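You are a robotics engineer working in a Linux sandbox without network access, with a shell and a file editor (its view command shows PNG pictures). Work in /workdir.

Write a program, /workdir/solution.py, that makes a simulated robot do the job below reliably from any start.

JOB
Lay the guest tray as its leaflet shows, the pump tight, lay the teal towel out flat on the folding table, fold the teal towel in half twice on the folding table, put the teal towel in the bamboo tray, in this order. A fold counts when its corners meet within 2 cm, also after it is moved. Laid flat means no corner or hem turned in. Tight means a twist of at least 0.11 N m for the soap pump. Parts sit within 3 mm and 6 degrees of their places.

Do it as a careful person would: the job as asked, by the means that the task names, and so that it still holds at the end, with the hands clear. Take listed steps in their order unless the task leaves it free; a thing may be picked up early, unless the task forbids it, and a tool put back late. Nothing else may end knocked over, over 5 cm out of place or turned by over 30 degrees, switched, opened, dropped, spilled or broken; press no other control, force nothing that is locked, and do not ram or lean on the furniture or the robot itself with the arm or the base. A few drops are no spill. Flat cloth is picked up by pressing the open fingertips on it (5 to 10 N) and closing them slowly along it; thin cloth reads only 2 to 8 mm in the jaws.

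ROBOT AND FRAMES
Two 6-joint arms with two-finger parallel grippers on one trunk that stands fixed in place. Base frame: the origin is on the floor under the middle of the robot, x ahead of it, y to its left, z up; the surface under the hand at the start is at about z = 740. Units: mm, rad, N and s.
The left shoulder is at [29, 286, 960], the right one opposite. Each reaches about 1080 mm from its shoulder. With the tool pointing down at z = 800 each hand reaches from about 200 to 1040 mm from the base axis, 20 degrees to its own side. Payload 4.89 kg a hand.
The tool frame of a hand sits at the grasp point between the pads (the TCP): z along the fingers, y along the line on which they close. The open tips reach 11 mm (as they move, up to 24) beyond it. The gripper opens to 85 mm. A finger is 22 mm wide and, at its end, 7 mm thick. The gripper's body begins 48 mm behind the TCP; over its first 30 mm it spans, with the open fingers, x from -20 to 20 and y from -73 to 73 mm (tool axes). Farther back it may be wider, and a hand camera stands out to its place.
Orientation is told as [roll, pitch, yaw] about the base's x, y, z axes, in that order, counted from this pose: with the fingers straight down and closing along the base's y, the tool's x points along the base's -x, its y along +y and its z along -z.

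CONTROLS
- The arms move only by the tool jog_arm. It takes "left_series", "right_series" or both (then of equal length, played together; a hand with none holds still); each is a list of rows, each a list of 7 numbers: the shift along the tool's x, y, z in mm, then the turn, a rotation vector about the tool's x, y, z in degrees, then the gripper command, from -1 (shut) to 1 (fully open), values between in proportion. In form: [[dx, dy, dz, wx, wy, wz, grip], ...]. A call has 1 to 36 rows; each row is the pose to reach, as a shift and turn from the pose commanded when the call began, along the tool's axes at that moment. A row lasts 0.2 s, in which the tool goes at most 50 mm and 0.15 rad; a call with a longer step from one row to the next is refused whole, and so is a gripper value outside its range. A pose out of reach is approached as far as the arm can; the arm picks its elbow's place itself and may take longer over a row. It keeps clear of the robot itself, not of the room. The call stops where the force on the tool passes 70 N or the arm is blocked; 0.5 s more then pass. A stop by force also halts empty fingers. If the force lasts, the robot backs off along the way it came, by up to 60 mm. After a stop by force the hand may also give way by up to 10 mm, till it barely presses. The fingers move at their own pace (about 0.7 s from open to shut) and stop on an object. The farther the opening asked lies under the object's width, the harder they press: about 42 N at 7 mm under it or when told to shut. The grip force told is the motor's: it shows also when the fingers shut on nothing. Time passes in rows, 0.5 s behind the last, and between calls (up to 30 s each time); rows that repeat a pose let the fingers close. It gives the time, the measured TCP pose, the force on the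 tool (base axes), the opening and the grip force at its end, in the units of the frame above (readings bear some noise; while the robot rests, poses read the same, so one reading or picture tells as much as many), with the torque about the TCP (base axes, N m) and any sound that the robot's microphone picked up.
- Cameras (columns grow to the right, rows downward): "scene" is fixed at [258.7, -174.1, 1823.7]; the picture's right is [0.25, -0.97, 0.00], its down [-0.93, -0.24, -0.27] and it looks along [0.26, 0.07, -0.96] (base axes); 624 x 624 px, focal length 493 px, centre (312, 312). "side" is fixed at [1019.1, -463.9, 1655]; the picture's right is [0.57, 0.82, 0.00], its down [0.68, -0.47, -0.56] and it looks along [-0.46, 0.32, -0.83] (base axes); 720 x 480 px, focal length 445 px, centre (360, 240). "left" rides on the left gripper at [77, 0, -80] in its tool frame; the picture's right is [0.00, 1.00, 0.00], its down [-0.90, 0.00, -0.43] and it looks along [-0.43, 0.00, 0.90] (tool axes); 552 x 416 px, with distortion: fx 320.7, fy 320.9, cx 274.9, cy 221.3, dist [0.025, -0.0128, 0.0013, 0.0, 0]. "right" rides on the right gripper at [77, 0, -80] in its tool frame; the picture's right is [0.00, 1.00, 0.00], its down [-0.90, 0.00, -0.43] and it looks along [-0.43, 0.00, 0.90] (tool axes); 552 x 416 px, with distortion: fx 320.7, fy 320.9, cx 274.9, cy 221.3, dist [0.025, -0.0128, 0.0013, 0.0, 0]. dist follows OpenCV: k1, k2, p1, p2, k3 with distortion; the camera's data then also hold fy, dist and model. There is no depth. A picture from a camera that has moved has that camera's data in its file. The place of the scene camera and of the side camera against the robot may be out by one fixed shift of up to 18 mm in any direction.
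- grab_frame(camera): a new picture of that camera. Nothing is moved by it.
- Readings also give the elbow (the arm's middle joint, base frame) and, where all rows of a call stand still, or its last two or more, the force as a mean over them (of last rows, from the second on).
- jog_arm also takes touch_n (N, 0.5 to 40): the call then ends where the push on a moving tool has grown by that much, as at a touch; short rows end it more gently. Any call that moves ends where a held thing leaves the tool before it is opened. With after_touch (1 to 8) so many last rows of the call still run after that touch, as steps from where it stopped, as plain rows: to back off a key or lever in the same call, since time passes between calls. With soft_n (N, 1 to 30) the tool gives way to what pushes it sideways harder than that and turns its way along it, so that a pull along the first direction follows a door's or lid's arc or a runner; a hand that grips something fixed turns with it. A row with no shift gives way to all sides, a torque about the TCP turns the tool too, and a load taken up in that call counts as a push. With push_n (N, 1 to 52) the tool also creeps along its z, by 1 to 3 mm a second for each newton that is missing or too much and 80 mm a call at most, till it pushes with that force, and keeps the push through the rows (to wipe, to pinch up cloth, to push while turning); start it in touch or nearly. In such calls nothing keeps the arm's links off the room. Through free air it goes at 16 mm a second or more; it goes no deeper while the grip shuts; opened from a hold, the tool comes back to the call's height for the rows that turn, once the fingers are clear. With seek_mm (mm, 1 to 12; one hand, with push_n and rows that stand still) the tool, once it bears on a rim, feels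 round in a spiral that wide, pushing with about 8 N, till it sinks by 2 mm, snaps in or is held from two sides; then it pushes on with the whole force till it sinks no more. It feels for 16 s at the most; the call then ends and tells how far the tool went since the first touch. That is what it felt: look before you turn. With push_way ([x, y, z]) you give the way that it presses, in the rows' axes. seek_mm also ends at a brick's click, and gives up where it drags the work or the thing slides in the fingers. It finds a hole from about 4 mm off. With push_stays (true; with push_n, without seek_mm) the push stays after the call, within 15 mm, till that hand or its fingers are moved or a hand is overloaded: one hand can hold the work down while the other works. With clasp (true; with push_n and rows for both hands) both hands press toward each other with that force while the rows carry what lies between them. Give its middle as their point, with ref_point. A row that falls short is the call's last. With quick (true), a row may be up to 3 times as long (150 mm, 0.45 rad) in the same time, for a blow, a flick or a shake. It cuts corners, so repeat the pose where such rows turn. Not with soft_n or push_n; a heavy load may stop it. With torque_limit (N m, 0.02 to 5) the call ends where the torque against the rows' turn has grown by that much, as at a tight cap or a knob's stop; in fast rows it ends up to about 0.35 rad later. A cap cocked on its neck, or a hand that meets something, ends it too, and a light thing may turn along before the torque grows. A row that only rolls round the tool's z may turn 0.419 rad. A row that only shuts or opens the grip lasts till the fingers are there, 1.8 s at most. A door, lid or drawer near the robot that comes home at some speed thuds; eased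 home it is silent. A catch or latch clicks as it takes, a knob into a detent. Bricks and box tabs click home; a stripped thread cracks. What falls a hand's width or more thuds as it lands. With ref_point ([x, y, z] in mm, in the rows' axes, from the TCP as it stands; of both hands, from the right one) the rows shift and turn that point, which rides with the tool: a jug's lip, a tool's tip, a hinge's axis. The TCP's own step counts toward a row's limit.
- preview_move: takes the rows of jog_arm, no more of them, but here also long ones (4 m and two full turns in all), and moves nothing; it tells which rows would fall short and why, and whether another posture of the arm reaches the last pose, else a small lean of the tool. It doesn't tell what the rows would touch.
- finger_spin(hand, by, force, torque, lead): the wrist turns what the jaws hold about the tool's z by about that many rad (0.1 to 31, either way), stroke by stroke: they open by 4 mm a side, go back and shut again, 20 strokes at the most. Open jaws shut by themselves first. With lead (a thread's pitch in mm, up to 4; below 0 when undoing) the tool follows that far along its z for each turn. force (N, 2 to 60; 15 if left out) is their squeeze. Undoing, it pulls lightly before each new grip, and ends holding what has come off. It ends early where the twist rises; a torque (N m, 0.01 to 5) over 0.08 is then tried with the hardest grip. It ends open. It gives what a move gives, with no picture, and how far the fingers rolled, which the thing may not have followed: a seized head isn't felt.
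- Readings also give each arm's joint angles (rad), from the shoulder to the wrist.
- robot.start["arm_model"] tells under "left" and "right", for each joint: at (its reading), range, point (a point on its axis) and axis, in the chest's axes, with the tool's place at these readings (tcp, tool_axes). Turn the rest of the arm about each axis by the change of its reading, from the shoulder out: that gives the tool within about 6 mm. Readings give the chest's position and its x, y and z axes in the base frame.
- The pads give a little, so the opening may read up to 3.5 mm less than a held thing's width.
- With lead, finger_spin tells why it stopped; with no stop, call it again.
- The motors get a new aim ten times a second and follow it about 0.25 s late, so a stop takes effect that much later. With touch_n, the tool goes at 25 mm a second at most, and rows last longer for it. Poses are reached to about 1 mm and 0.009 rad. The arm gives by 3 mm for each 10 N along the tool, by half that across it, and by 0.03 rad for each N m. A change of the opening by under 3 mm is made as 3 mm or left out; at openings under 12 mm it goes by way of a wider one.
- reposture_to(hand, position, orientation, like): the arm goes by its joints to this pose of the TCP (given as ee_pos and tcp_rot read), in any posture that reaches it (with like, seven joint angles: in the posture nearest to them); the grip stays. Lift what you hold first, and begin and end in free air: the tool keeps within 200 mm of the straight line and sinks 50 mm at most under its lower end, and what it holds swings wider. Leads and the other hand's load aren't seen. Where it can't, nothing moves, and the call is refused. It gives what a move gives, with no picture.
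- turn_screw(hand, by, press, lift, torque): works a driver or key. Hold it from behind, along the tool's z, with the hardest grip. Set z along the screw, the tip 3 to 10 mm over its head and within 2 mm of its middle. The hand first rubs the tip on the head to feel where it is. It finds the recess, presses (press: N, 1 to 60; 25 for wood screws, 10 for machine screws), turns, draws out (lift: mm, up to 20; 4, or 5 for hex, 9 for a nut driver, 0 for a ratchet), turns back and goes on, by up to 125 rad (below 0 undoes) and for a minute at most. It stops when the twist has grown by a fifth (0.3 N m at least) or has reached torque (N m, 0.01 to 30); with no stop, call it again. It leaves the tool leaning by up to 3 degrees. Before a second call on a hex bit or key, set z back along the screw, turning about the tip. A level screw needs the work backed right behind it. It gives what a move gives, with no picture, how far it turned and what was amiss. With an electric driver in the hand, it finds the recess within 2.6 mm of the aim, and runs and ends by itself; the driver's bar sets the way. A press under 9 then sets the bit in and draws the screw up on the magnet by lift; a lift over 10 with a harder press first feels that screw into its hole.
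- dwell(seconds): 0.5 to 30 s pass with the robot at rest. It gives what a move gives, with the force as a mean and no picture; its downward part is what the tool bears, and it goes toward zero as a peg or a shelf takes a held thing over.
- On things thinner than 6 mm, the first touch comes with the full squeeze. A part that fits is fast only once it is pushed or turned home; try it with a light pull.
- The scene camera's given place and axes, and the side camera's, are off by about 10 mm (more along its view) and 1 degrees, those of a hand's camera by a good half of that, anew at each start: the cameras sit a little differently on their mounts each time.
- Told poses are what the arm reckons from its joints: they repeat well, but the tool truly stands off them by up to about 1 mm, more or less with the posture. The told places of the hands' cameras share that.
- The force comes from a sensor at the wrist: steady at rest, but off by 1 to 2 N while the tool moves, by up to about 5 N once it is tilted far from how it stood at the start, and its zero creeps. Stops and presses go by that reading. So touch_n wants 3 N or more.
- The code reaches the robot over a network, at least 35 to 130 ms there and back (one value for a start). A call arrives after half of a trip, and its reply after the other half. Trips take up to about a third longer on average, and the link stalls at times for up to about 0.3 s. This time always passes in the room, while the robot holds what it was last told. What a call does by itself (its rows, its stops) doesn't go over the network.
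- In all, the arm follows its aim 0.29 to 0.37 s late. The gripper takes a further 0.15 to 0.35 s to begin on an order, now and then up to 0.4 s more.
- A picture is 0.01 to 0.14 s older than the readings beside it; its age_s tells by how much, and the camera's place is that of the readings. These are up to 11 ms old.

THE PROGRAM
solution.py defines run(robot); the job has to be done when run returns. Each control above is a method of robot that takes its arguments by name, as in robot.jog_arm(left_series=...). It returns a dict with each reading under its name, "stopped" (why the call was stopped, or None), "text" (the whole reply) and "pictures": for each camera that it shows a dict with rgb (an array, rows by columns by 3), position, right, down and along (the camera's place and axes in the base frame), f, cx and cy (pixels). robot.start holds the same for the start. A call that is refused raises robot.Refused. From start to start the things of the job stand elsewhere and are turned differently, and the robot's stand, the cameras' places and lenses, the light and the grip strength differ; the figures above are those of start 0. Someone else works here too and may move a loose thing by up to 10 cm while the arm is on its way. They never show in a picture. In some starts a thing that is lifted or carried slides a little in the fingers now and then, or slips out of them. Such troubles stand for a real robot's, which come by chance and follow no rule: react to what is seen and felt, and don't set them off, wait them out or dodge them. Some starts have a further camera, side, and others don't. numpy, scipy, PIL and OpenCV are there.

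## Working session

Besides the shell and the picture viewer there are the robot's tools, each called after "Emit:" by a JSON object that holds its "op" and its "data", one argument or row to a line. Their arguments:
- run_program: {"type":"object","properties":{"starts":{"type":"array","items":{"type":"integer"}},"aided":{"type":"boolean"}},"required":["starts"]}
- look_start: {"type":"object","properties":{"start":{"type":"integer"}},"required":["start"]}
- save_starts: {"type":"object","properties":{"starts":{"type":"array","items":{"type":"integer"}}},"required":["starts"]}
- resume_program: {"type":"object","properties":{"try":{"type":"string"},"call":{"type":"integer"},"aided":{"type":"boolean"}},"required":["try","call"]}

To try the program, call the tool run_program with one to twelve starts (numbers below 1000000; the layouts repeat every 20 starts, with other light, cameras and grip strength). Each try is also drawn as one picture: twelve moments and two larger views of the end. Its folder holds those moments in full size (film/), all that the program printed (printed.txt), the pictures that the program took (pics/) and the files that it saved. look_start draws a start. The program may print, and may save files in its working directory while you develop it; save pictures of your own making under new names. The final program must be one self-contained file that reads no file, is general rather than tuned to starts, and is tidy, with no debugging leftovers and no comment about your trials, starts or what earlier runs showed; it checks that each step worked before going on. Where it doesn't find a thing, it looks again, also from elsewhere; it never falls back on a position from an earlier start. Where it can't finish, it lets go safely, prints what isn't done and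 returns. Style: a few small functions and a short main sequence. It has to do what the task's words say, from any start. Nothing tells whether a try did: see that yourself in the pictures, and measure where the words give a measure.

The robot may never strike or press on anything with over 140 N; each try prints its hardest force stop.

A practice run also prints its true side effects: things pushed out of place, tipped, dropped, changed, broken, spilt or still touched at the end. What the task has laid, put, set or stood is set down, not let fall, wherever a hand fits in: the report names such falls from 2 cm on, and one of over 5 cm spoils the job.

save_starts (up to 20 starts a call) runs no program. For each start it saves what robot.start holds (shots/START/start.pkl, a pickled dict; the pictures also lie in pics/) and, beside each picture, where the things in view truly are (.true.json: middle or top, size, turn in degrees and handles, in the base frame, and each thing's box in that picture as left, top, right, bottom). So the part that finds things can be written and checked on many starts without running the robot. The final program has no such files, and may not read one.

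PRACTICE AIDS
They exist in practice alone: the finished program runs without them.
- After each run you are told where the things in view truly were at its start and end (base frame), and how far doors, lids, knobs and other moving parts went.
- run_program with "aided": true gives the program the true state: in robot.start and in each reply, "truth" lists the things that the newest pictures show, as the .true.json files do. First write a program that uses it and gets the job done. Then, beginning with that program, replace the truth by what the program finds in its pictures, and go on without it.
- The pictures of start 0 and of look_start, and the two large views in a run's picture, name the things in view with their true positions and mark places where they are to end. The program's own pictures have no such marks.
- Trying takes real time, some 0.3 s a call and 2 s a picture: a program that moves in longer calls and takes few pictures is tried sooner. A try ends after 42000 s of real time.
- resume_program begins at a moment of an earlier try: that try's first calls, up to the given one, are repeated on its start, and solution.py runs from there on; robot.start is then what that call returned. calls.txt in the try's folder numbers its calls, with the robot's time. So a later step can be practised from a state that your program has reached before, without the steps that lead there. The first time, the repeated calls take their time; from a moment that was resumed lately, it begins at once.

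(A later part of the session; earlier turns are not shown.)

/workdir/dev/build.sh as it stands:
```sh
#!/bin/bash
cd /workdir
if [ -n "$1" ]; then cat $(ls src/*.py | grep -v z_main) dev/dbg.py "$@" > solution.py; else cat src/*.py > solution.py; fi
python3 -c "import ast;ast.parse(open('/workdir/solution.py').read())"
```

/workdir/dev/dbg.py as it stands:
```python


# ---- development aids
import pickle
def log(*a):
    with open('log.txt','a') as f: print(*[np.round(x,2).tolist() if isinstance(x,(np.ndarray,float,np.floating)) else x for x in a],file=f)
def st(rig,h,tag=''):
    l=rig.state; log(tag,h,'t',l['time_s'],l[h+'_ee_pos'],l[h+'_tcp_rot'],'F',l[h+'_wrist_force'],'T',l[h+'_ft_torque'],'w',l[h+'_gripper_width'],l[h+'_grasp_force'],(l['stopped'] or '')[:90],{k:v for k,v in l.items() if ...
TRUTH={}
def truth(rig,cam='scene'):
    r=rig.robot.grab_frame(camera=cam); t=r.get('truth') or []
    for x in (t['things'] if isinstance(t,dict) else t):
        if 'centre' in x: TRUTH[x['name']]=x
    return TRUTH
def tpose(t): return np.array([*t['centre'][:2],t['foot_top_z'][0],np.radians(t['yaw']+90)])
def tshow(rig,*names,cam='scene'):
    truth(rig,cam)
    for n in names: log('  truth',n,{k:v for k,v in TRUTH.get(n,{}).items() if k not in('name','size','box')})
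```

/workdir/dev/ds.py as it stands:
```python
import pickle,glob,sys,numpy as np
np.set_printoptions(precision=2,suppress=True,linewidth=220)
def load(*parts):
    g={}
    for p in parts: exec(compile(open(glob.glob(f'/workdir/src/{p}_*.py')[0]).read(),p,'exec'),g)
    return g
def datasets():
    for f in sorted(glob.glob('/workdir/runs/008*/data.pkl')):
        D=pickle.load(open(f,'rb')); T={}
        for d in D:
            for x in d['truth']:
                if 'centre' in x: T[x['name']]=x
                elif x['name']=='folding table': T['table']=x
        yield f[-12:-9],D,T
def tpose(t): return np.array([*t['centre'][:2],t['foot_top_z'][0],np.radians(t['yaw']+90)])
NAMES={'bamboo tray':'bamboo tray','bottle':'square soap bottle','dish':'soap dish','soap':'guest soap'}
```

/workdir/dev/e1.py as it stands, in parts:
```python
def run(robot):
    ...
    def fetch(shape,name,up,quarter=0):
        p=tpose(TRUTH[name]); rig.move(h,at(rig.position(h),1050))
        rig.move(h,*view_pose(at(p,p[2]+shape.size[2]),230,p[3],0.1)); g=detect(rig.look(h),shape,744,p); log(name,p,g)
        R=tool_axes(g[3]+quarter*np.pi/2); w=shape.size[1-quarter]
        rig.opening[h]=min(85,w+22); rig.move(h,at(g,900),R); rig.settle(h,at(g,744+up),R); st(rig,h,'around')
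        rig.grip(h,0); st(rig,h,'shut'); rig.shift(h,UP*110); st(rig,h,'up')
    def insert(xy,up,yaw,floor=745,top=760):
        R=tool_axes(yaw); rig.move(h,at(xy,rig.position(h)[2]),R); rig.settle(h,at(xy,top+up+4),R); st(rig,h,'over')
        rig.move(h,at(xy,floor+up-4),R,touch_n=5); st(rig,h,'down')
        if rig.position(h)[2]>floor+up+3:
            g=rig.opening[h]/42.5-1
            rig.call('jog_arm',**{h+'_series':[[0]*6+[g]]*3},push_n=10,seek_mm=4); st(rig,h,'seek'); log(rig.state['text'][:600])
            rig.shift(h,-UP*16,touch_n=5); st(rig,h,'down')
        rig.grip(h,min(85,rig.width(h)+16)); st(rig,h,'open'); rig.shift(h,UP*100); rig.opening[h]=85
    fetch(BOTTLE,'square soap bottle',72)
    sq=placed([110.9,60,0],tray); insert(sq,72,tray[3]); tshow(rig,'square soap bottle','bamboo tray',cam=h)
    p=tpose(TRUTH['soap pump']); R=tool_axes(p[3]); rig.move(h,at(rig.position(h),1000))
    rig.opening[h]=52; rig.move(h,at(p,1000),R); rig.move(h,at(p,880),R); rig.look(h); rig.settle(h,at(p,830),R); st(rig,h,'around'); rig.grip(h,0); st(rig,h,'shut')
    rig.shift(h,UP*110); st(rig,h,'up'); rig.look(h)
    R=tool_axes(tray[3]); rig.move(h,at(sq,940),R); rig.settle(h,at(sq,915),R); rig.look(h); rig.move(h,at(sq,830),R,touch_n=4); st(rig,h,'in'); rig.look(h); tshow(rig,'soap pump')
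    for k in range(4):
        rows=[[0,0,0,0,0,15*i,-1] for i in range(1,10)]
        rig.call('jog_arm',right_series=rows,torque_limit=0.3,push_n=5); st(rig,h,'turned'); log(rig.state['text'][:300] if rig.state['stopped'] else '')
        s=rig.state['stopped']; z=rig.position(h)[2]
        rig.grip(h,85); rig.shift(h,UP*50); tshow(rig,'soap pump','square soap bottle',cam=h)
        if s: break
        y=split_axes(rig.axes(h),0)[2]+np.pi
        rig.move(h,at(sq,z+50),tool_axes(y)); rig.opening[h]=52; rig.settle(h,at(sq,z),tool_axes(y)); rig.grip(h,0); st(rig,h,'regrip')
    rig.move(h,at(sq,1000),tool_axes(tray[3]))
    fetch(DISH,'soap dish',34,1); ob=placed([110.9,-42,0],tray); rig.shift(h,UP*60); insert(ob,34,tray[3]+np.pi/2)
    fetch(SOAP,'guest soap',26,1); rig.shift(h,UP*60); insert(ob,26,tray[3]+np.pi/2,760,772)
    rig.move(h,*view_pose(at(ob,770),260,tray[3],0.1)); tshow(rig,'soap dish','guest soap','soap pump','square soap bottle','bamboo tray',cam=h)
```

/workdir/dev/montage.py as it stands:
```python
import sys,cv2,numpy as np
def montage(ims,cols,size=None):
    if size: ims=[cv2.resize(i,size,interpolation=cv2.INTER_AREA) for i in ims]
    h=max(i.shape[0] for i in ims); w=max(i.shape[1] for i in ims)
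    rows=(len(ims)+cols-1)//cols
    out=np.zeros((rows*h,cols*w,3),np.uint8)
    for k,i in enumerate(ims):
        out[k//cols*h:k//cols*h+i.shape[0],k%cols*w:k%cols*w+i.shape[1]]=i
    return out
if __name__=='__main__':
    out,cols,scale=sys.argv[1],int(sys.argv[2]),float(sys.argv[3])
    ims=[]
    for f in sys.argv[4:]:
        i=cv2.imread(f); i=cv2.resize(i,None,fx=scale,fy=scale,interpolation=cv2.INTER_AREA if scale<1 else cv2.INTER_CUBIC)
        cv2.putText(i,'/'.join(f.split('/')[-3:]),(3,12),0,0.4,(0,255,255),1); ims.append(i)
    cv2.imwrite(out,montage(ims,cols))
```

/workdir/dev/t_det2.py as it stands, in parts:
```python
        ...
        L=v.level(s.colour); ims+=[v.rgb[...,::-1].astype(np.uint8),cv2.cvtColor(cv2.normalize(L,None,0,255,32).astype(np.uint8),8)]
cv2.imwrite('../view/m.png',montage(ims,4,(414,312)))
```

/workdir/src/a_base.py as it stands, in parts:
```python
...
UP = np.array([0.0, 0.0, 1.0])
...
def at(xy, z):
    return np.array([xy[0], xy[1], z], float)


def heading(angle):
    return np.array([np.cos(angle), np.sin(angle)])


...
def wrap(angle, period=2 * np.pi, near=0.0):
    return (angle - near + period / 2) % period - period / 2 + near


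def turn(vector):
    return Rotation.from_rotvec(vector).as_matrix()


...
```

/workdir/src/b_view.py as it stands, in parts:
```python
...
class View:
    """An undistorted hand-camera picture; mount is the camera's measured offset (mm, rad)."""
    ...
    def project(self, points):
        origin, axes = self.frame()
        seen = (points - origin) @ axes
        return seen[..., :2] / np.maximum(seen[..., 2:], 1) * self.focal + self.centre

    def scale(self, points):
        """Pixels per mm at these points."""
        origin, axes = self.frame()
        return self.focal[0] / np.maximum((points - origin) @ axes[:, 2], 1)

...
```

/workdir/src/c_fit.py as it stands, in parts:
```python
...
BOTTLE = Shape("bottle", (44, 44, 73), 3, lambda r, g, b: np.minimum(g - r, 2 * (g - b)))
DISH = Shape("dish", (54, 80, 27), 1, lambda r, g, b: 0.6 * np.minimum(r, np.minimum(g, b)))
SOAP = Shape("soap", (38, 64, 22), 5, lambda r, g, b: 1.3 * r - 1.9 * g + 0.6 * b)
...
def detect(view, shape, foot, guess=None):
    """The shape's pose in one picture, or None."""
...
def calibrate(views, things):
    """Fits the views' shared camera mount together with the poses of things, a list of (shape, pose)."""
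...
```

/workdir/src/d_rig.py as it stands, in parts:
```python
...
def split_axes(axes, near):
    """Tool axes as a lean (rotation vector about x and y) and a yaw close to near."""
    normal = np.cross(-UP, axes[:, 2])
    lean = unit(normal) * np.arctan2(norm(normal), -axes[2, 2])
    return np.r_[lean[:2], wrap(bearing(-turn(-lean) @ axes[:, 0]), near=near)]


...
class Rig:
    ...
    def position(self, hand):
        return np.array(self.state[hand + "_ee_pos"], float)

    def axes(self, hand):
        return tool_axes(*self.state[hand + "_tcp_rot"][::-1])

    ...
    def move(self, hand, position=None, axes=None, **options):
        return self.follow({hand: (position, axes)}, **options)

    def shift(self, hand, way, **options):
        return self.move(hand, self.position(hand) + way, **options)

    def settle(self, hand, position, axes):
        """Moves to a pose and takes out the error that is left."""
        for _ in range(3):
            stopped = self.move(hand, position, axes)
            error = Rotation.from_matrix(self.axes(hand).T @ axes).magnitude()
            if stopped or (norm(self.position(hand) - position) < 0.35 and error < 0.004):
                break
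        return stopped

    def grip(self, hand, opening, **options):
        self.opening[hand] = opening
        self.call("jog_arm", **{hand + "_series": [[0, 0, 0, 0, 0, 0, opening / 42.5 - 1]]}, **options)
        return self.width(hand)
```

```bash
cd /workdir; python3 - <<'E'
s=open('src/d_rig.py').read()
a=s.index('    def settle'); b=s.index('    def grip')
s=s[:a]+'''    def settle(self, hand, position, axes, depth=0.0):
        """Moves to a pose, then works off the error of the point at this depth along the tool."""
        stopped = self.move(hand, position, axes)
        for _ in range(5):
            now, frame = self.position(hand), self.axes(hand)
            miss = position - now + depth * (axes - frame)[:, 2]
            twist = Rotation.from_matrix(frame.T @ axes).as_rotvec()[2]
            if stopped or (norm(miss[:2]) < 0.35 and abs(miss[2]) < 1 and abs(twist) < 0.006):
                break
            stopped = self.move(hand, now + 0.6 * miss, frame @ turn(UP * 0.6 * twist))
        return stopped

'''+s[b:]
open('src/d_rig.py','w').write(s)
s=open('dev/e1.py').read()
s=s.replace("rig.settle(h,at(xy,top+up+4),R)","rig.move(h,at(xy,top+up+30),R); rig.settle(h,at(xy,top+up+3),R,up)")
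s=s.replace("rig.move(h,at(xy,floor+up-4),R,touch_n=5)","rig.shift(h,-UP*(top-floor+7),touch_n=8)")
s=s.replace("fetch(BOTTLE,'square soap bottle',72)","fetch(BOTTLE,'square soap bottle',72,1)").replace("insert(sq,72,tray[3])","insert(sq,72,tray[3]+np.pi/2)")
s=s.replace("p=tpose(TRUTH['soap pump']); R","p=tpose(TRUTH['soap pump']); p[:2]+=8.5*heading(p[3]); R")
s=s.replace("for k in range(4):","for k in range(7):").replace("torque_limit=0.3","torque_limit=0.2").replace("rig.state['text'][:300] if rig.state['stopped'] else ''","rig.state['stopped'],[l for l in rig.state['text'].split(chr(10)) if not l.startswith(('left','right','chest','time'))]")
s=s.replace("y=split_axes(rig.axes(h),0)[2]+np.pi\n","y=wrap(np.radians(TRUTH['soap pump']['yaw']+90),np.pi,1.2)\n")
s=s.replace("insert(ob,26,tray[3]+np.pi/2,760,772)","insert(ob,26,tray[3]+np.pi/2,767,772)")
s=s.replace("tshow(rig,'soap pump')\n","tshow(rig,'soap pump',cam=h)\n")
open('dev/e1.py','w').write(s)
E
dev/build.sh dev/e1.py
```

```text
(no output)
```

Emit:
{"op": "run_program", "data": {
  "starts": [0,8,11,6],
  "aided": true
}}

```text
start 0: the program ran to its end; ended at 178 s after 104 calls; force stops 0; side effects: none; picture: runs/011_start0/film.png
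truly, at the start (base frame, mm): bamboo tray middle [556.0, -456.0, 750.0], turned -100.0 degrees; square soap bottle middle [571.0, 256.0, 788.0], turned -95.0 degrees; soap dish middle [483.0, 228.0, 757.0], turned -95.0 degrees; guest soap middle [406.0, 235.0, 755.0], turned -95.0 degrees; soap pump middle [556.0, 187.0, 801.0], turned -95.0 degrees; teal towel middle [594.0, -110.0, 764.0], its own corners [[611.0, -95.0, 743.0], [705.0, -64.0, 754.0], [593.0, -188.0, 782.0], [456.0, -43.0, 743.0]], 24% lying open; folding table top [740.0, -330.0, 740.0], turned -90.0 degrees; bamboo tray top [511.0, -448.0, 745.0], turned -100.0 degrees; soap things tray middle [488.0, 228.0, 773.0], turned -95.0 degrees; guest tray leaflet middle [886.0, -125.0, 873.0], turned -100.0 degrees
truly, at the end (base frame, mm): bamboo tray middle [555.0, -456.0, 750.0], turned -100.0 degrees; square soap bottle middle [674.0, -416.0, 789.0], turned -101.0 degrees; soap dish middle [483.0, 228.0, 757.0], turned -95.0 degrees; guest soap middle [656.0, -519.0, 756.0], turned -110.0 degrees; soap pump middle [558.0, 188.0, 801.0], turned -97.0 degrees; teal towel middle [594.0, -110.0, 764.0], its own corners [[611.0, -95.0, 743.0], [705.0, -64.0, 754.0], [593.0, -188.0, 782.0], [456.0, -43.0, 743.0]], 24% lying open; folding table top [740.0, -330.0, 740.0], turned -90.0 degrees; bamboo tray top [510.0, -448.0, 745.0], turned -100.0 degrees; yellow t-shirt middle [783.0, -901.0, 772.0], its own corners (two of the hem, then the upper outer ends) [[704.0, -905.0, 741.0], [776.0, -897.0, 741.0], [832.0, -1000.0, 741.0], [728.0, -824.0, 741.0]], the middle of its top edge [867.0, -924.0, 745.0], 21% lying open

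start 8: the program ran to its end; ended at 262 s after 142 calls; force stops 0; side effects: none; picture: runs/011_start8/film.png
truly, at the start (base frame, mm): bamboo tray middle [500.0, -418.0, 750.0], turned -87.0 degrees; square soap bottle middle [523.0, 293.0, 788.0], turned -90.0 degrees; soap dish middle [439.0, 257.0, 757.0], turned -90.0 degrees; guest soap middle [362.0, 257.0, 755.0], turned -90.0 degrees; soap pump middle [515.0, 223.0, 801.0], turned -90.0 degrees; teal towel middle [530.0, -85.0, 763.0], its own corners [[549.0, -71.0, 743.0], [642.0, -44.0, 753.0], [559.0, -159.0, 787.0], [394.0, -13.0, 743.0]], 23% lying open; folding table top [690.0, -330.0, 740.0], turned -90.0 degrees; bamboo tray top [454.0, -420.0, 745.0], turned -87.0 degrees; soap things tray middle [444.0, 257.0, 773.0], turned -90.0 degrees; guest tray leaflet middle [855.0, -139.0, 873.0], turned -99.0 degrees
truly, at the end (base frame, mm): bamboo tray middle [499.0, -419.0, 750.0], turned -87.0 degrees; square soap bottle middle [607.0, -353.0, 789.0], turned -88.0 degrees; soap dish middle [612.0, -455.0, 758.0], turned -86.0 degrees; guest soap middle [612.0, -453.0, 778.0], turned -87.0 degrees; soap pump middle [546.0, 235.0, 762.0], turned -166.0 degrees; teal towel middle [530.0, -85.0, 763.0], its own corners [[549.0, -71.0, 743.0], [642.0, -44.0, 753.0], [559.0, -159.0, 787.0], [394.0, -13.0, 743.0]], 23% lying open; folding table top [690.0, -330.0, 740.0], turned -90.0 degrees; bamboo tray top [453.0, -422.0, 745.0], turned -87.0 degrees; guest tray leaflet middle [855.0, -139.0, 873.0], turned -99.0 degrees

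start 11: the program ran to its end; ended at 234 s after 153 calls; force stops 0; side effects: none; picture: runs/011_start11/film.png
truly, at the start (base frame, mm): bamboo tray middle [501.0, -410.0, 750.0], turned -71.0 degrees; square soap bottle middle [535.0, 210.0, 788.0], turned -96.0 degrees; soap dish middle [447.0, 185.0, 757.0], turned -96.0 degrees; guest soap middle [370.0, 193.0, 755.0], turned -96.0 degrees; soap pump middle [519.0, 142.0, 801.0], turned -96.0 degrees; teal towel middle [495.0, -97.0, 761.0], its own corners [[513.0, -93.0, 743.0], [615.0, -90.0, 754.0], [463.0, -63.0, 778.0], [368.0, -5.0, 743.0]], 24% lying open; folding table top [690.0, -380.0, 740.0], turned -90.0 degrees; bamboo tray top [457.0, -425.0, 745.0], turned -71.0 degrees; guest tray leaflet middle [847.0, -173.0, 873.0], turned -90.0 degrees; soap things tray middle [452.0, 184.0, 773.0], turned -96.0 degrees
truly, at the end (base frame, mm): bamboo tray middle [501.0, -410.0, 750.0], turned -71.0 degrees; square soap bottle middle [587.0, -318.0, 789.0], turned -69.0 degrees; soap dish middle [620.0, -415.0, 758.0], turned -71.0 degrees; guest soap middle [620.0, -414.0, 778.0], turned -71.0 degrees; soap pump middle [579.0, -321.0, 818.0], turned -68.0 degrees; teal towel middle [495.0, -97.0, 761.0], its own corners [[513.0, -93.0, 743.0], [615.0, -90.0, 754.0], [463.0, -63.0, 778.0], [368.0, -5.0, 743.0]], 24% lying open; folding table top [690.0, -380.0, 740.0], turned -90.0 degrees; bamboo tray top [457.0, -425.0, 745.0], turned -71.0 degrees; guest tray leaflet middle [847.0, -173.0, 873.0], turned -90.0 degrees

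start 6: the program ran to its end; ended at 224 s after 149 calls; force stops 0; side effects: none; picture: runs/011_start6/film.png
truly, at the start (base frame, mm): bamboo tray middle [458.0, -281.0, 750.0], turned -67.0 degrees; square soap bottle middle [471.0, 373.0, 788.0], turned -90.0 degrees; soap dish middle [386.0, 338.0, 757.0], turned -90.0 degrees; guest soap middle [309.0, 337.0, 755.0], turned -90.0 degrees; soap pump middle [463.0, 303.0, 801.0], turned -90.0 degrees; teal towel middle [455.0, 84.0, 761.0], its own corners [[472.0, 89.0, 743.0], [575.0, 89.0, 754.0], [423.0, 119.0, 780.0], [326.0, 177.0, 743.0]], 24% lying open; folding table top [640.0, -230.0, 740.0], turned -90.0 degrees; bamboo tray top [416.0, -299.0, 745.0], turned -67.0 degrees; guest tray leaflet middle [772.0, -28.0, 873.0], turned -91.0 degrees; soap things tray middle [391.0, 338.0, 773.0], turned -90.0 degrees
truly, at the end (base frame, mm): bamboo tray middle [458.0, -281.0, 750.0], turned -67.0 degrees; square soap bottle middle [536.0, -182.0, 789.0], turned -65.0 degrees; soap dish middle [576.0, -277.0, 758.0], turned -67.0 degrees; guest soap middle [576.0, -277.0, 778.0], turned -67.0 degrees; soap pump middle [529.0, -187.0, 818.0], turned -59.0 degrees; teal towel middle [455.0, 84.0, 761.0], its own corners [[472.0, 89.0, 743.0], [575.0, 89.0, 754.0], [423.0, 119.0, 780.0], [326.0, 177.0, 743.0]], 24% lying open; folding table top [640.0, -230.0, 740.0], turned -90.0 degrees; bamboo tray top [416.0, -299.0, 745.0], turned -67.0 degrees; guest tray leaflet middle [772.0, -28.0, 873.0], turned -91.0 degrees
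```

```bash
cd /workdir; for s in 0 11; do grep -v '^left_\|^right_\|^time' runs/011_start$s/log.txt | sed 's/stopped in row//; s/(right hand)//' | cut -c1-170 | tail -n +6; echo; done
```

```text
square soap bottle [571.0, 256.0, 744.0, -0.09] [570.01, 256.85, 744.0, -0.08]
around right t 34.9 [569.5, 256.8, 816.9] [0.0, 0.002, 1.484] F [0.4, 0.0, 0.2] T [0.0, 0.07, 0.0] w 66.5 0.0  
shut right t 37.0 [569.5, 256.7, 817.0] [-0.002, 0.002, 1.485] F [0.0, -0.2, 0.7] T [0.01, 0.0, 0.0] w 43.9 42.1  
up right t 38.4 [570.0, 256.6, 925.8] [0.0, 0.002, 1.485] F [0.2, -0.4, -1.6] T [0.05, 0.04, 0.02] w 43.9 41.7  
over right t 44.3 [674.8, -415.3, 834.8] [-0.002, 0.003, 1.398] F [1.0, 0.1, -0.5] T [-0.04, -0.06, 0.05] w 43.9 41.5  
down right t 45.9 [675.2, -415.5, 823.5] [0.0, 0.003, 1.396] F [0.1, -0.2, 1.4] T [0.01, -0.02, 0.02] w 43.9 41.4  1 : the force on the tool changed by as much as was ask
seek right t 63.2 [674.8, -415.6, 822.8] [-0.004, 0.002, 1.391] F [1.4, -2.9, 7.3] T [0.13, 0.21, 0.05] w 43.9 42.0  
down right t 64.3 [674.4, -415.2, 822.8] [-0.005, 0.002, 1.394] F [1.8, -1.3, 1.0] T [0.1, -0.07, -0.02] w 43.9 42.1  1 : the force on the tool changed by as much as was 
open right t 65.6 [673.5, -414.9, 822.6] [-0.004, 0.002, 1.403] F [0.1, -0.5, 0.3] T [0.07, 0.02, 0.02] w 60.5 0.1  
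  truth square soap bottle {'centre': [674.0, -416.0, 789.0], 'yaw': -100.0, 'tilt': 0, 'foot_top_z': [745.0, 833.0]}
  truth bamboo tray {'centre': [555.0, -456.0, 750.0], 'yaw': -100.0, 'tilt': 0, 'foot_top_z': [740.0, 760.0]}
around right t 75.0 [564.3, 186.3, 830.3] [0.002, 0.0, -0.089] F [0.2, -0.1, 0.2] T [0.02, 0.04, 0.03] w 52.4 0.0  
shut right t 77.1 [564.4, 186.3, 830.4] [0.002, 0.0, -0.087] F [0.5, -0.3, 0.7] T [0.04, 0.07, 0.01] w 29.9 41.3  
up right t 78.3 [564.5, 186.0, 940.7] [-0.002, -0.005, -0.087] F [0.2, -0.1, 0.6] T [0.0, 0.01, -0.01] w 18.9 0.1  3 : the held thing left the tool; the commanded pose is
in right t 89.9 [675.5, -414.7, 856.9] [0.009, 0.0, -0.171] F [-0.6, -0.2, 1.7] T [0.05, -0.04, 0.02] w 0.0 31.7  2 : the force on the tool changed by as much as was aske
  truth soap pump {'centre': [558.0, 188.0, 801.0], 'yaw': -97.0, 'tilt': 0, 'foot_top_z': [754.0, 848.0]}
turned right t 92.8 [675.2, -415.5, 856.6] [0.0, 0.005, -2.529] F [0.7, -1.0, 5.4] T [0.04, 0.03, 0.03] w 0.0 31.8  
None []
  truth soap pump {'centre': [558.0, 188.0, 801.0], 'yaw': -97.0, 'tilt': 0, 'foot_top_z': [754.0, 848.0]}
  truth square soap bottle {'centre': [674.0, -416.0, 789.0], 'yaw': -100.0, 'tilt': 0, 'foot_top_z': [745.0, 833.0]}
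regrip right t 104.3 [675.1, -415.5, 856.8] [0.0, -0.004, -0.122] F [-0.7, -0.1, 1.6] T [0.08, -0.02, 0.02] w 0.0 31.7  
turned right t 105.4 [674.9, -415.7, 856.8] [-0.002, -0.004, -0.396] F [0.1, -0.2, 1.2] T [0.03, -0.01, 0.03] w 0.0 33.6  3 : the held thing left the tool; the commanded 
 3 : the held thing left the tool; the commanded pose is now the measured one ['stopped in row 3 (right hand): the held thing left the tool; the commanded pose is now the
  truth soap pump {'centre': [558.0, 188.0, 801.0], 'yaw': -97.0, 'tilt': 0, 'foot_top_z': [754.0, 848.0]}
  truth square soap bottle {'centre': [674.0, -416.0, 789.0], 'yaw': -101.0, 'tilt': 0, 'foot_top_z': [745.0, 833.0]}
soap dish [483.0, 228.0, 744.0, -0.09] [482.32, 229.05, 744.0, -0.08]
around right t 123.5 [482.6, 229.0, 778.0] [-0.001, 0.002, 1.487] F [-0.3, 0.2, 0.6] T [-0.03, -0.04, 0.02] w 75.9 0.0  
shut right t 125.7 [482.5, 229.0, 778.1] [-0.001, 0.002, 1.487] F [-0.4, -0.2, 0.9] T [0.02, -0.06, 0.02] w 54.1 41.5  
up right t 126.9 [482.6, 228.8, 888.2] [0.003, 0.0, 1.487] F [0.3, 0.2, 0.9] T [-0.05, 0.06, 0.0] w 34.7 1.7  3 : the held thing left the tool; the commanded pose is now 
over right t 134.6 [657.8, -515.5, 797.1] [0.002, 0.002, 1.4] F [0.6, -0.2, 1.0] T [0.03, 0.08, 0.02] w 0.0 33.9  
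down right t 136.2 [657.7, -515.5, 775.2] [0.0, 0.004, 1.4] F [0.1, -0.2, 0.8] T [-0.01, 0.01, 0.03] w 0.0 33.6  
open right t 137.5 [657.7, -515.6, 774.7] [0.0, 0.004, 1.4] F [0.4, -0.5, 0.5] T [0.05, 0.06, 0.02] w 16.1 0.0  
guest soap [406.0, 235.0, 744.0, -0.09] [405.7, 235.03, 744.0, -0.08]
around right t 154.4 [404.7, 235.3, 770.4] [0.004, 0.004, 1.496] F [0.7, -0.3, 0.4] T [0.02, 0.1, 0.0] w 60.5 0.0  
shut right t 156.5 [405.0, 235.3, 770.6] [0.004, 0.004, 1.496] F [0.9, -0.6, 0.7] T [0.07, 0.14, 0.0] w 38.0 41.7  
up right t 158.0 [405.2, 235.2, 880.4] [0.004, 0.004, 1.496] F [0.0, -0.4, -0.2] T [0.03, 0.01, 0.0] w 38.0 41.9  
over right t 170.3 [657.2, -516.1, 800.7] [0.005, 0.0, 1.395] F [-0.1, -0.6, 0.4] T [0.06, -0.02, 0.01] w 38.0 41.7  
down right t 171.5 [657.1, -515.9, 789.4] [0.005, 0.0, 1.395] F [0.0, -1.4, 0.7] T [0.18, -0.01, 0.03] w 38.0 41.4  
open right t 172.8 [657.0, -515.9, 789.3] [0.005, 0.0, 1.395] F [-0.3, -1.2, 1.2] T [0.15, -0.05, 0.03] w 53.6 0.0  
  truth soap dish {'centre': [483.0, 228.0, 757.0], 'yaw': -95.0, 'tilt': 0, 'foot_top_z': [744.0, 771.0]}
  truth guest soap {'centre': [656.0, -519.0, 756.0], 'yaw': -110.0, 'tilt': 0, 'foot_top_z': [745.0, 767.0]}
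  truth soap pump {'centre': [558.0, 188.0, 801.0], 'yaw': -97.0, 'tilt': 0, 'foot_top_z': [754.0, 848.0]}
  truth square soap bottle {'centre': [674.0, -416.0, 789.0], 'yaw': -101.0, 'tilt': 0, 'foot_top_z': [745.0, 833.0]}
  truth bamboo tray {'centre': [555.0, -456.0, 750.0], 'yaw': -100.0, 'tilt': 0, 'foot_top_z': [740.0, 760.0]}

square soap bottle [535.0, 210.0, 744.0, -0.1] [535.73, 210.98, 744.0, -0.1]
around right t 32.8 [535.8, 210.0, 816.4] [0.0, 0.0, 1.461] F [-0.8, 0.7, 0.2] T [-0.11, -0.1, 0.0] w 66.4 0.0  
shut right t 34.9 [535.7, 210.0, 816.3] [0.0, 0.0, 1.461] F [-0.4, -0.2, 0.3] T [0.0, -0.08, 0.01] w 43.9 18.9  
up right t 36.1 [534.7, 210.3, 925.9] [0.0, 0.0, 1.461] F [0.2, 0.0, -2.2] T [0.0, 0.03, -0.01] w 43.9 19.9  
over right t 45.5 [586.1, -316.7, 835.1] [-0.004, 0.002, 1.903] F [0.2, 0.2, -1.7] T [-0.04, 0.04, 0.01] w 43.9 19.8  
down right t 47.2 [586.5, -317.1, 817.0] [-0.006, 0.004, 1.903] F [-0.2, 0.0, 0.0] T [0.0, -0.05, 0.02] w 43.9 19.7  1 : the force on the tool changed by as much as was a
open right t 48.5 [586.4, -317.1, 816.9] [-0.006, 0.004, 1.903] F [-0.2, 0.2, -0.5] T [-0.03, -0.03, 0.01] w 59.6 0.0  
  truth square soap bottle {'centre': [586.0, -317.0, 789.0], 'yaw': -71.0, 'tilt': 0, 'foot_top_z': [745.0, 833.0]}
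  truth bamboo tray {'centre': [501.0, -410.0, 750.0], 'yaw': -71.0, 'tilt': 0, 'foot_top_z': [740.0, 760.0]}
around right t 62.1 [527.0, 140.7, 830.3] [0.002, 0.0, -0.103] F [0.7, 0.6, -0.4] T [-0.1, 0.12, 0.01] w 52.4 0.0  
shut right t 63.5 [527.0, 140.7, 830.3] [0.002, 0.0, -0.107] F [0.9, -0.2, -0.5] T [0.01, 0.13, 0.0] w 30.1 19.8  
up right t 64.8 [527.0, 140.9, 940.2] [0.0, 0.0, -0.107] F [-0.8, 0.5, -0.4] T [-0.08, -0.1, -0.03] w 30.1 19.4  
in right t 72.4 [586.5, -317.4, 853.4] [-0.002, 0.0, 0.337] F [-0.4, 0.2, -0.8] T [-0.06, -0.06, 0.01] w 30.1 20.0  2 : the force on the tool changed by as much as was as
  truth soap pump {'centre': [578.0, -320.0, 824.0], 'yaw': -71.0, 'tilt': 0, 'foot_top_z': [777.0, 871.0]}
turned right t 75.0 [587.0, -316.7, 852.2] [0.002, 0.0, -2.023] F [-0.7, -0.3, 2.6] T [-0.01, -0.04, 0.04] w 30.1 19.3  
None []
  truth soap pump {'centre': [590.0, -309.0, 823.0], 'yaw': 154.0, 'tilt': 0, 'foot_top_z': [776.0, 870.0]}
  truth square soap bottle {'centre': [587.0, -317.0, 789.0], 'yaw': -73.0, 'tilt': 0, 'foot_top_z': [745.0, 833.0]}
regrip right t 89.0 [586.5, -317.0, 852.6] [-0.002, -0.004, 1.119] F [0.0, 0.1, 0.1] T [-0.05, -0.04, 0.01] w 30.1 20.0  
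turned right t 91.5 [586.6, -317.3, 851.3] [0.002, -0.002, -1.237] F [-0.6, 0.3, 3.8] T [-0.07, 0.09, 0.03] w 30.1 20.0  
None []
  truth soap pump {'centre': [589.0, -325.0, 822.0], 'yaw': 19.0, 'tilt': 0, 'foot_top_z': [775.0, 869.0]}
  truth square soap bottle {'centre': [586.0, -317.0, 789.0], 'yaw': -73.0, 'tilt': 0, 'foot_top_z': [745.0, 833.0]}
regrip right t 108.6 [586.9, -316.6, 851.2] [-0.002, 0.002, 1.909] F [-0.5, 0.1, -0.5] T [-0.04, -0.05, -0.01] w 30.1 20.2  
turned right t 111.1 [587.1, -317.6, 850.1] [-0.003, -0.002, -0.452] F [0.0, -0.7, 4.1] T [-0.07, -0.28, 0.03] w 30.1 19.5  
None []
  truth soap pump {'centre': [579.0, -314.0, 821.0], 'yaw': -117.0, 'tilt': 0, 'foot_top_z': [774.0, 868.0]}
  truth square soap bottle {'centre': [586.0, -317.0, 789.0], 'yaw': -73.0, 'tilt': 0, 'foot_top_z': [745.0, 833.0]}
regrip right t 127.9 [587.1, -317.0, 849.9] [0.0, 0.0, 2.673] F [-0.3, -0.9, -0.5] T [-0.01, 0.02, 0.01] w 30.1 19.9  
turned right t 130.5 [586.5, -317.6, 848.7] [0.0, -0.002, 0.314] F [-1.8, 0.3, 4.0] T [-0.12, 0.07, 0.03] w 30.1 20.0  
None []
  truth soap pump {'centre': [595.0, -314.0, 820.0], 'yaw': 109.0, 'tilt': 0, 'foot_top_z': [773.0, 867.0]}
  truth square soap bottle {'centre': [586.0, -317.0, 789.0], 'yaw': -73.0, 'tilt': 0, 'foot_top_z': [745.0, 833.0]}
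regrip right t 138.6 [586.7, -317.2, 849.0] [0.0, -0.002, 0.332] F [0.0, 0.0, 0.2] T [-0.04, -0.01, 0.0] w 30.1 19.2  
turned right t 141.1 [586.8, -317.3, 848.0] [0.0, 0.0, -2.023] F [-1.9, -0.2, 4.6] T [-0.01, -0.11, 0.03] w 30.1 19.8  
None []
  truth soap pump {'centre': [583.0, -325.0, 819.0], 'yaw': -26.0, 'tilt': 0, 'foot_top_z': [772.0, 866.0]}
  truth square soap bottle {'centre': [586.0, -317.0, 789.0], 'yaw': -73.0, 'tilt': 0, 'foot_top_z': [745.0, 833.0]}
regrip right t 158.3 [586.0, -317.5, 848.7] [0.002, -0.002, 1.117] F [0.5, -0.8, 0.2] T [0.07, 0.02, 0.0] w 30.1 19.7  
turned right t 160.0 [585.7, -317.5, 847.4] [-0.003, 0.0, 0.061] F [-0.9, 0.3, 0.4] T [-0.03, -0.08, -0.19] w 29.5 19.5  5 : the torque grew by the amount asked; the comm
 5 : the torque grew by the amount asked; the commanded pose is now the measured one ['stopped in row 5 (right hand): the torque grew by the amount asked; the commanded p
  truth soap pump {'centre': [578.0, -321.0, 818.0], 'yaw': -68.0, 'tilt': 0, 'foot_top_z': [771.0, 865.0]}
  truth square soap bottle {'centre': [586.0, -317.0, 789.0], 'yaw': -69.0, 'tilt': 0, 'foot_top_z': [745.0, 833.0]}
soap dish [447.0, 185.0, 744.0, -0.1] [446.99, 185.55, 744.0, -0.1]
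around right t 175.2 [446.8, 185.5, 777.1] [0.0, 0.0, 1.464] F [-0.2, 0.2, -0.4] T [-0.03, -0.01, 0.0] w 76.3 0.1  
shut right t 177.3 [446.9, 185.2, 777.5] [0.0, -0.002, 1.463] F [-0.2, 0.5, -0.4] T [-0.08, -0.05, 0.0] w 54.0 20.2  
up right t 178.5 [447.1, 185.4, 888.0] [0.0, -0.002, 1.463] F [1.1, 0.6, -1.7] T [-0.1, 0.15, -0.02] w 54.0 20.0  
over right t 190.0 [620.4, -414.1, 797.4] [0.0, -0.002, 1.909] F [0.0, 0.1, -0.7] T [-0.02, 0.02, -0.01] w 54.0 19.9  
down right t 191.4 [620.2, -413.9, 790.2] [0.002, 0.005, 1.906] F [0.1, -0.6, -1.7] T [0.07, 0.01, -0.02] w 54.0 19.4  1 : the force on the tool changed by as much as was
seek right t 194.6 [620.4, -414.3, 780.7] [0.0, -0.028, 1.899] F [-0.7, 0.2, 1.3] T [-0.04, -0.08, -0.01] w 54.0 20.1  3 : it sank and bears again, or is held from two si
down right t 195.6 [620.4, -414.3, 780.7] [0.0, -0.028, 1.899] F [-0.8, 0.9, 1.4] T [-0.1, -0.09, 0.01] w 54.0 20.2  1 : the force on the tool changed by as much as was a
open right t 196.9 [620.4, -414.3, 780.7] [0.0, -0.028, 1.899] F [-0.8, 0.6, 0.0] T [-0.11, -0.1, 0.0] w 70.4 0.0  
guest soap [370.0, 193.0, 744.0, -0.1] [370.31, 194.14, 744.0, -0.11]
around right t 212.6 [370.6, 194.2, 769.8] [0.002, -0.004, 1.464] F [-0.1, 0.4, 0.0] T [-0.06, 0.0, -0.01] w 60.5 0.0  
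shut right t 214.7 [370.6, 194.2, 769.9] [0.002, -0.004, 1.464] F [0.2, 0.7, 0.3] T [-0.1, 0.03, -0.01] w 38.0 19.8  
up right t 215.9 [370.6, 194.0, 879.5] [0.004, -0.004, 1.464] F [0.1, 0.8, -0.5] T [-0.1, 0.02, -0.01] w 38.0 19.2  
over right t 225.4 [619.9, -413.6, 801.1] [0.0, 0.002, 1.906] F [-0.3, 0.7, -0.6] T [-0.11, -0.02, 0.01] w 38.0 19.7  
down right t 226.6 [619.9, -413.4, 794.8] [0.0, 0.002, 1.906] F [-1.2, 0.7, 3.3] T [-0.05, -0.08, 0.02] w 38.0 19.7  1 : the force on the tool changed by as much as was a
open right t 227.9 [619.9, -413.4, 794.8] [0.0, 0.002, 1.906] F [-0.8, 1.1, 1.4] T [-0.15, -0.1, 0.01] w 54.0 0.0  
  truth soap dish {'centre': [620.0, -415.0, 758.0], 'yaw': -71.0, 'tilt': 0, 'foot_top_z': [745.0, 772.0]}
  truth guest soap {'centre': [620.0, -414.0, 778.0], 'yaw': -71.0, 'tilt': 0, 'foot_top_z': [767.0, 789.0]}
  truth soap pump {'centre': [579.0, -321.0, 818.0], 'yaw': -68.0, 'tilt': 0, 'foot_top_z': [771.0, 865.0]}
  truth square soap bottle {'centre': [587.0, -318.0, 789.0], 'yaw': -69.0, 'tilt': 0, 'foot_top_z': [745.0, 833.0]}
  truth bamboo tray {'centre': [501.0, -410.0, 750.0], 'yaw': -71.0, 'tilt': 0, 'foot_top_z': [740.0, 760.0]}
```

```bash
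cd /workdir
for s in 8 6; do grep -v '^left_\|^right_\|^time\|^None\|^around\|^shut\|^open\|^over\|^regrip\|truth square' runs/011_start$s/log.txt | sed 's/stopped in row//; s/(right hand)//' | cut -c1-165 | tail -n +6 | head -24; echo; done
```

```text
up right t 40.7 [523.0, 292.1, 926.4] [-0.004, 0.0, 1.58] F [0.3, -0.1, -1.8] T [0.01, 0.05, -0.03] w 43.9 25.6  
down right t 48.6 [606.4, -351.8, 817.6] [-0.004, 0.002, 1.625] F [0.5, 0.2, -1.4] T [0.0, 0.0, 0.01] w 43.9 25.5  1 : the force on the tool changed by as much as wa
  truth bamboo tray {'centre': [500.0, -418.0, 750.0], 'yaw': -87.0, 'tilt': 0, 'foot_top_z': [740.0, 760.0]}
up right t 63.6 [523.6, 222.6, 940.8] [-0.002, 0.0, -0.002] F [-0.6, 0.3, 0.0] T [-0.04, -0.08, -0.03] w 0.0 18.8  3 : the held thing left the tool; the commanded po
in right t 76.8 [607.2, -352.1, 857.0] [-0.002, 0.002, 0.056] F [0.1, 0.1, 1.4] T [0.0, 0.03, 0.0] w 0.0 16.5  2 : the force on the tool changed by as much as was as
  truth soap pump {'centre': [517.0, 262.0, 756.0], 'yaw': -90.0, 'tilt': 90, 'foot_top_z': [732.0, 779.0]}
turned right t 79.6 [607.2, -352.0, 857.0] [0.002, 0.0, -2.304] F [-0.5, 0.1, 5.8] T [-0.02, -0.07, 0.02] w 0.0 16.1  
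  truth soap pump {'centre': [517.0, 262.0, 756.0], 'yaw': -90.0, 'tilt': 90, 'foot_top_z': [732.0, 779.0]}
turned right t 93.8 [607.2, -352.1, 857.1] [0.002, 0.0, -2.361] F [0.7, 0.1, 3.1] T [-0.01, -0.03, 0.01] w 0.0 15.9  
  truth soap pump {'centre': [517.0, 262.0, 756.0], 'yaw': -90.0, 'tilt': 90, 'foot_top_z': [732.0, 779.0]}
turned right t 113.7 [607.2, -352.0, 857.2] [0.0, 0.0, -2.362] F [-0.8, -0.4, 5.1] T [-0.03, 0.02, 0.02] w 0.0 16.0  
  truth soap pump {'centre': [517.0, 262.0, 756.0], 'yaw': -90.0, 'tilt': 90, 'foot_top_z': [732.0, 779.0]}
turned right t 134.2 [607.2, -353.0, 857.0] [0.0, 0.003, -2.351] F [0.7, -0.8, 5.8] T [0.01, 0.02, 0.03] w 0.0 16.1  
  truth soap pump {'centre': [517.0, 262.0, 756.0], 'yaw': -90.0, 'tilt': 90, 'foot_top_z': [732.0, 779.0]}
turned right t 149.7 [607.5, -352.3, 857.0] [0.002, 0.0, -2.358] F [-0.6, 0.6, 5.7] T [-0.1, -0.01, 0.01] w 0.0 16.3  
  truth soap pump {'centre': [517.0, 262.0, 756.0], 'yaw': -90.0, 'tilt': 90, 'foot_top_z': [732.0, 779.0]}
turned right t 165.5 [606.8, -351.5, 857.2] [-0.003, 0.003, -0.176] F [-0.3, 0.0, 1.3] T [-0.04, -0.03, -0.01] w 0.0 21.0  3 : the held thing left the tool; the comm
 3 : the held thing left the tool; the commanded pose is now the measured one ['stopped in row 3 (right hand): the held thing left the tool; the commanded pose is no
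  truth soap pump {'centre': [517.0, 262.0, 756.0], 'yaw': -90.0, 'tilt': 90, 'foot_top_z': [732.0, 779.0]}
soap dish [439.0, 257.0, 744.0, 0.0] [438.56, 256.78, 744.0, 0.01]
up right t 194.7 [438.3, 257.3, 887.0] [0.002, 0.001, 1.579] F [0.0, 0.3, -1.7] T [-0.03, 0.04, -0.03] w 57.6 25.6  
down right t 208.1 [612.3, -454.2, 785.3] [-0.001, 0.0, 1.63] F [-0.3, 0.5, -0.3] T [-0.06, -0.03, -0.01] w 54.0 25.3  1 : the force on the tool changed by as much a
seek right t 225.7 [612.5, -454.4, 781.0] [0.0, 0.005, 1.646] F [1.8, 3.2, 6.3] T [0.15, 0.17, -0.06] w 54.0 24.4  
down right t 226.8 [612.5, -454.7, 781.0] [0.0, 0.005, 1.637] F [0.6, -0.1, 0.1] T [0.03, 0.02, -0.04] w 54.0 25.5  1 : the force on the tool changed by as much as w

up right t 31.1 [469.8, 373.2, 926.1] [0.002, 0.001, 1.573] F [0.2, 0.5, -1.9] T [-0.06, 0.03, -0.01] w 44.0 31.3  
down right t 40.7 [534.9, -183.2, 817.0] [0.002, 0.0, 1.976] F [-0.1, 0.3, 1.1] T [0.01, 0.07, 0.0] w 44.0 30.7  1 : the force on the tool changed by as much as was 
  truth bamboo tray {'centre': [458.0, -281.0, 750.0], 'yaw': -67.0, 'tilt': 0, 'foot_top_z': [740.0, 760.0]}
up right t 58.4 [472.0, 302.6, 939.9] [0.0, 0.0, 0.0] F [-0.2, 0.6, -0.8] T [-0.09, -0.03, -0.01] w 30.0 30.7  
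in right t 66.8 [535.7, -182.6, 853.2] [0.002, 0.0, 0.407] F [0.0, 0.4, 1.3] T [-0.02, 0.06, 0.0] w 30.0 30.8  2 : the force on the tool changed by as much as was as
  truth soap pump {'centre': [528.0, -186.0, 824.0], 'yaw': -67.0, 'tilt': 0, 'foot_top_z': [777.0, 871.0]}
turned right t 69.4 [535.7, -183.0, 852.1] [-0.002, -0.004, -1.953] F [-2.7, -0.4, 4.5] T [-0.14, 0.11, 0.03] w 30.0 31.3  
  truth soap pump {'centre': [539.0, -174.0, 823.0], 'yaw': 158.0, 'tilt': 0, 'foot_top_z': [776.0, 870.0]}
turned right t 89.9 [535.5, -182.2, 851.1] [0.002, -0.004, -1.171] F [-0.8, -0.4, 4.8] T [-0.02, 0.04, 0.02] w 30.0 31.0  
  truth soap pump {'centre': [540.0, -190.0, 822.0], 'yaw': 23.0, 'tilt': 0, 'foot_top_z': [775.0, 869.0]}
turned right t 109.0 [535.6, -183.0, 850.5] [0.0, -0.002, -0.387] F [-0.2, -0.2, 2.7] T [-0.27, 0.05, 0.03] w 30.0 30.7  
  truth soap pump {'centre': [528.0, -179.0, 821.0], 'yaw': -112.0, 'tilt': 0, 'foot_top_z': [774.0, 868.0]}
turned right t 128.1 [535.5, -182.6, 849.5] [-0.005, -0.003, 0.405] F [-1.1, -0.9, 4.5] T [-0.14, 0.01, 0.02] w 30.0 30.9  
  truth soap pump {'centre': [544.0, -179.0, 820.0], 'yaw': 113.0, 'tilt': 0, 'foot_top_z': [773.0, 867.0]}
turned right t 138.5 [535.6, -182.2, 848.7] [0.001, 0.0, -1.951] F [-1.5, 0.8, 4.3] T [-0.11, 0.05, 0.01] w 30.0 30.3  
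  truth soap pump {'centre': [533.0, -190.0, 819.0], 'yaw': -22.0, 'tilt': 0, 'foot_top_z': [772.0, 866.0]}
turned right t 157.0 [535.4, -182.4, 847.9] [0.0, -0.002, 0.312] F [0.3, 0.2, 0.1] T [-0.02, 0.07, -0.2] w 29.7 30.7  5 : the torque grew by the amount asked; the co
 5 : the torque grew by the amount asked; the commanded pose is now the measured one ['stopped in row 5 (right hand): the torque grew by the amount asked; the comman
  truth soap pump {'centre': [529.0, -187.0, 818.0], 'yaw': -59.0, 'tilt': 0, 'foot_top_z': [771.0, 865.0]}
soap dish [386.0, 338.0, 744.0, 0.0] [385.29, 337.29, 744.0, 0.0]
up right t 175.6 [385.3, 337.7, 888.4] [0.0, 0.0, 1.569] F [0.2, -0.1, -1.9] T [0.0, 0.05, -0.02] w 54.0 30.7  
down right t 185.2 [575.4, -276.1, 779.7] [0.002, 0.0, 1.979] F [0.2, 0.8, 0.2] T [-0.08, 0.0, -0.01] w 54.0 30.6  1 : the force on the tool changed by as much as wa
guest soap [309.0, 337.0, 744.0, 0.0] [308.23, 337.0, 744.0, 0.0]
up right t 206.0 [308.1, 336.4, 879.9] [0.005, 0.005, 1.569] F [0.4, 0.6, -1.2] T [-0.08, 0.07, -0.01] w 38.1 30.5  
```

```bash
cd /workdir/dev; cat > t_pv.py <<'E'
from ds import *
from montage import montage
globals().update(load('a','b','c'))
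def calibrated(D,T):
    m=np.zeros(6); V=[View(d['pic'],m) for d in D if d['hand']=='left' and d['tag']!='far']
    sh=[BOTTLE,DISH,SOAP]; P,q=calibrate(V[:5],[(s,detect(V[0],s,744)) for s in sh]); return V,dict(zip(sh,P))
if __name__=='__main__':
    ims=[]
    for n,D,T in datasets():
        V,P=calibrated(D,T); c=np.array(T['soap pump']['centre'])
        for v in (V[0],V[5],V[6],V[7]):
            q=v.project(c); k=230/(150*v.scale(c)); M=np.array([[k,0,115-k*q[0]],[0,k,115-k*q[1]]])
            im=cv2.warpAffine(v.rgb,M,(230,230),flags=cv2.INTER_CUBIC)[...,::-1].clip(0,255).astype(np.uint8).copy(); cv2.putText(im,n,(2,12),0,.4,(0,255,255)); ims.append(im)
    cv2.imwrite('../view/m.png',montage(ims,8))
E
python3 t_pv.py
```

```text
(no output)
```

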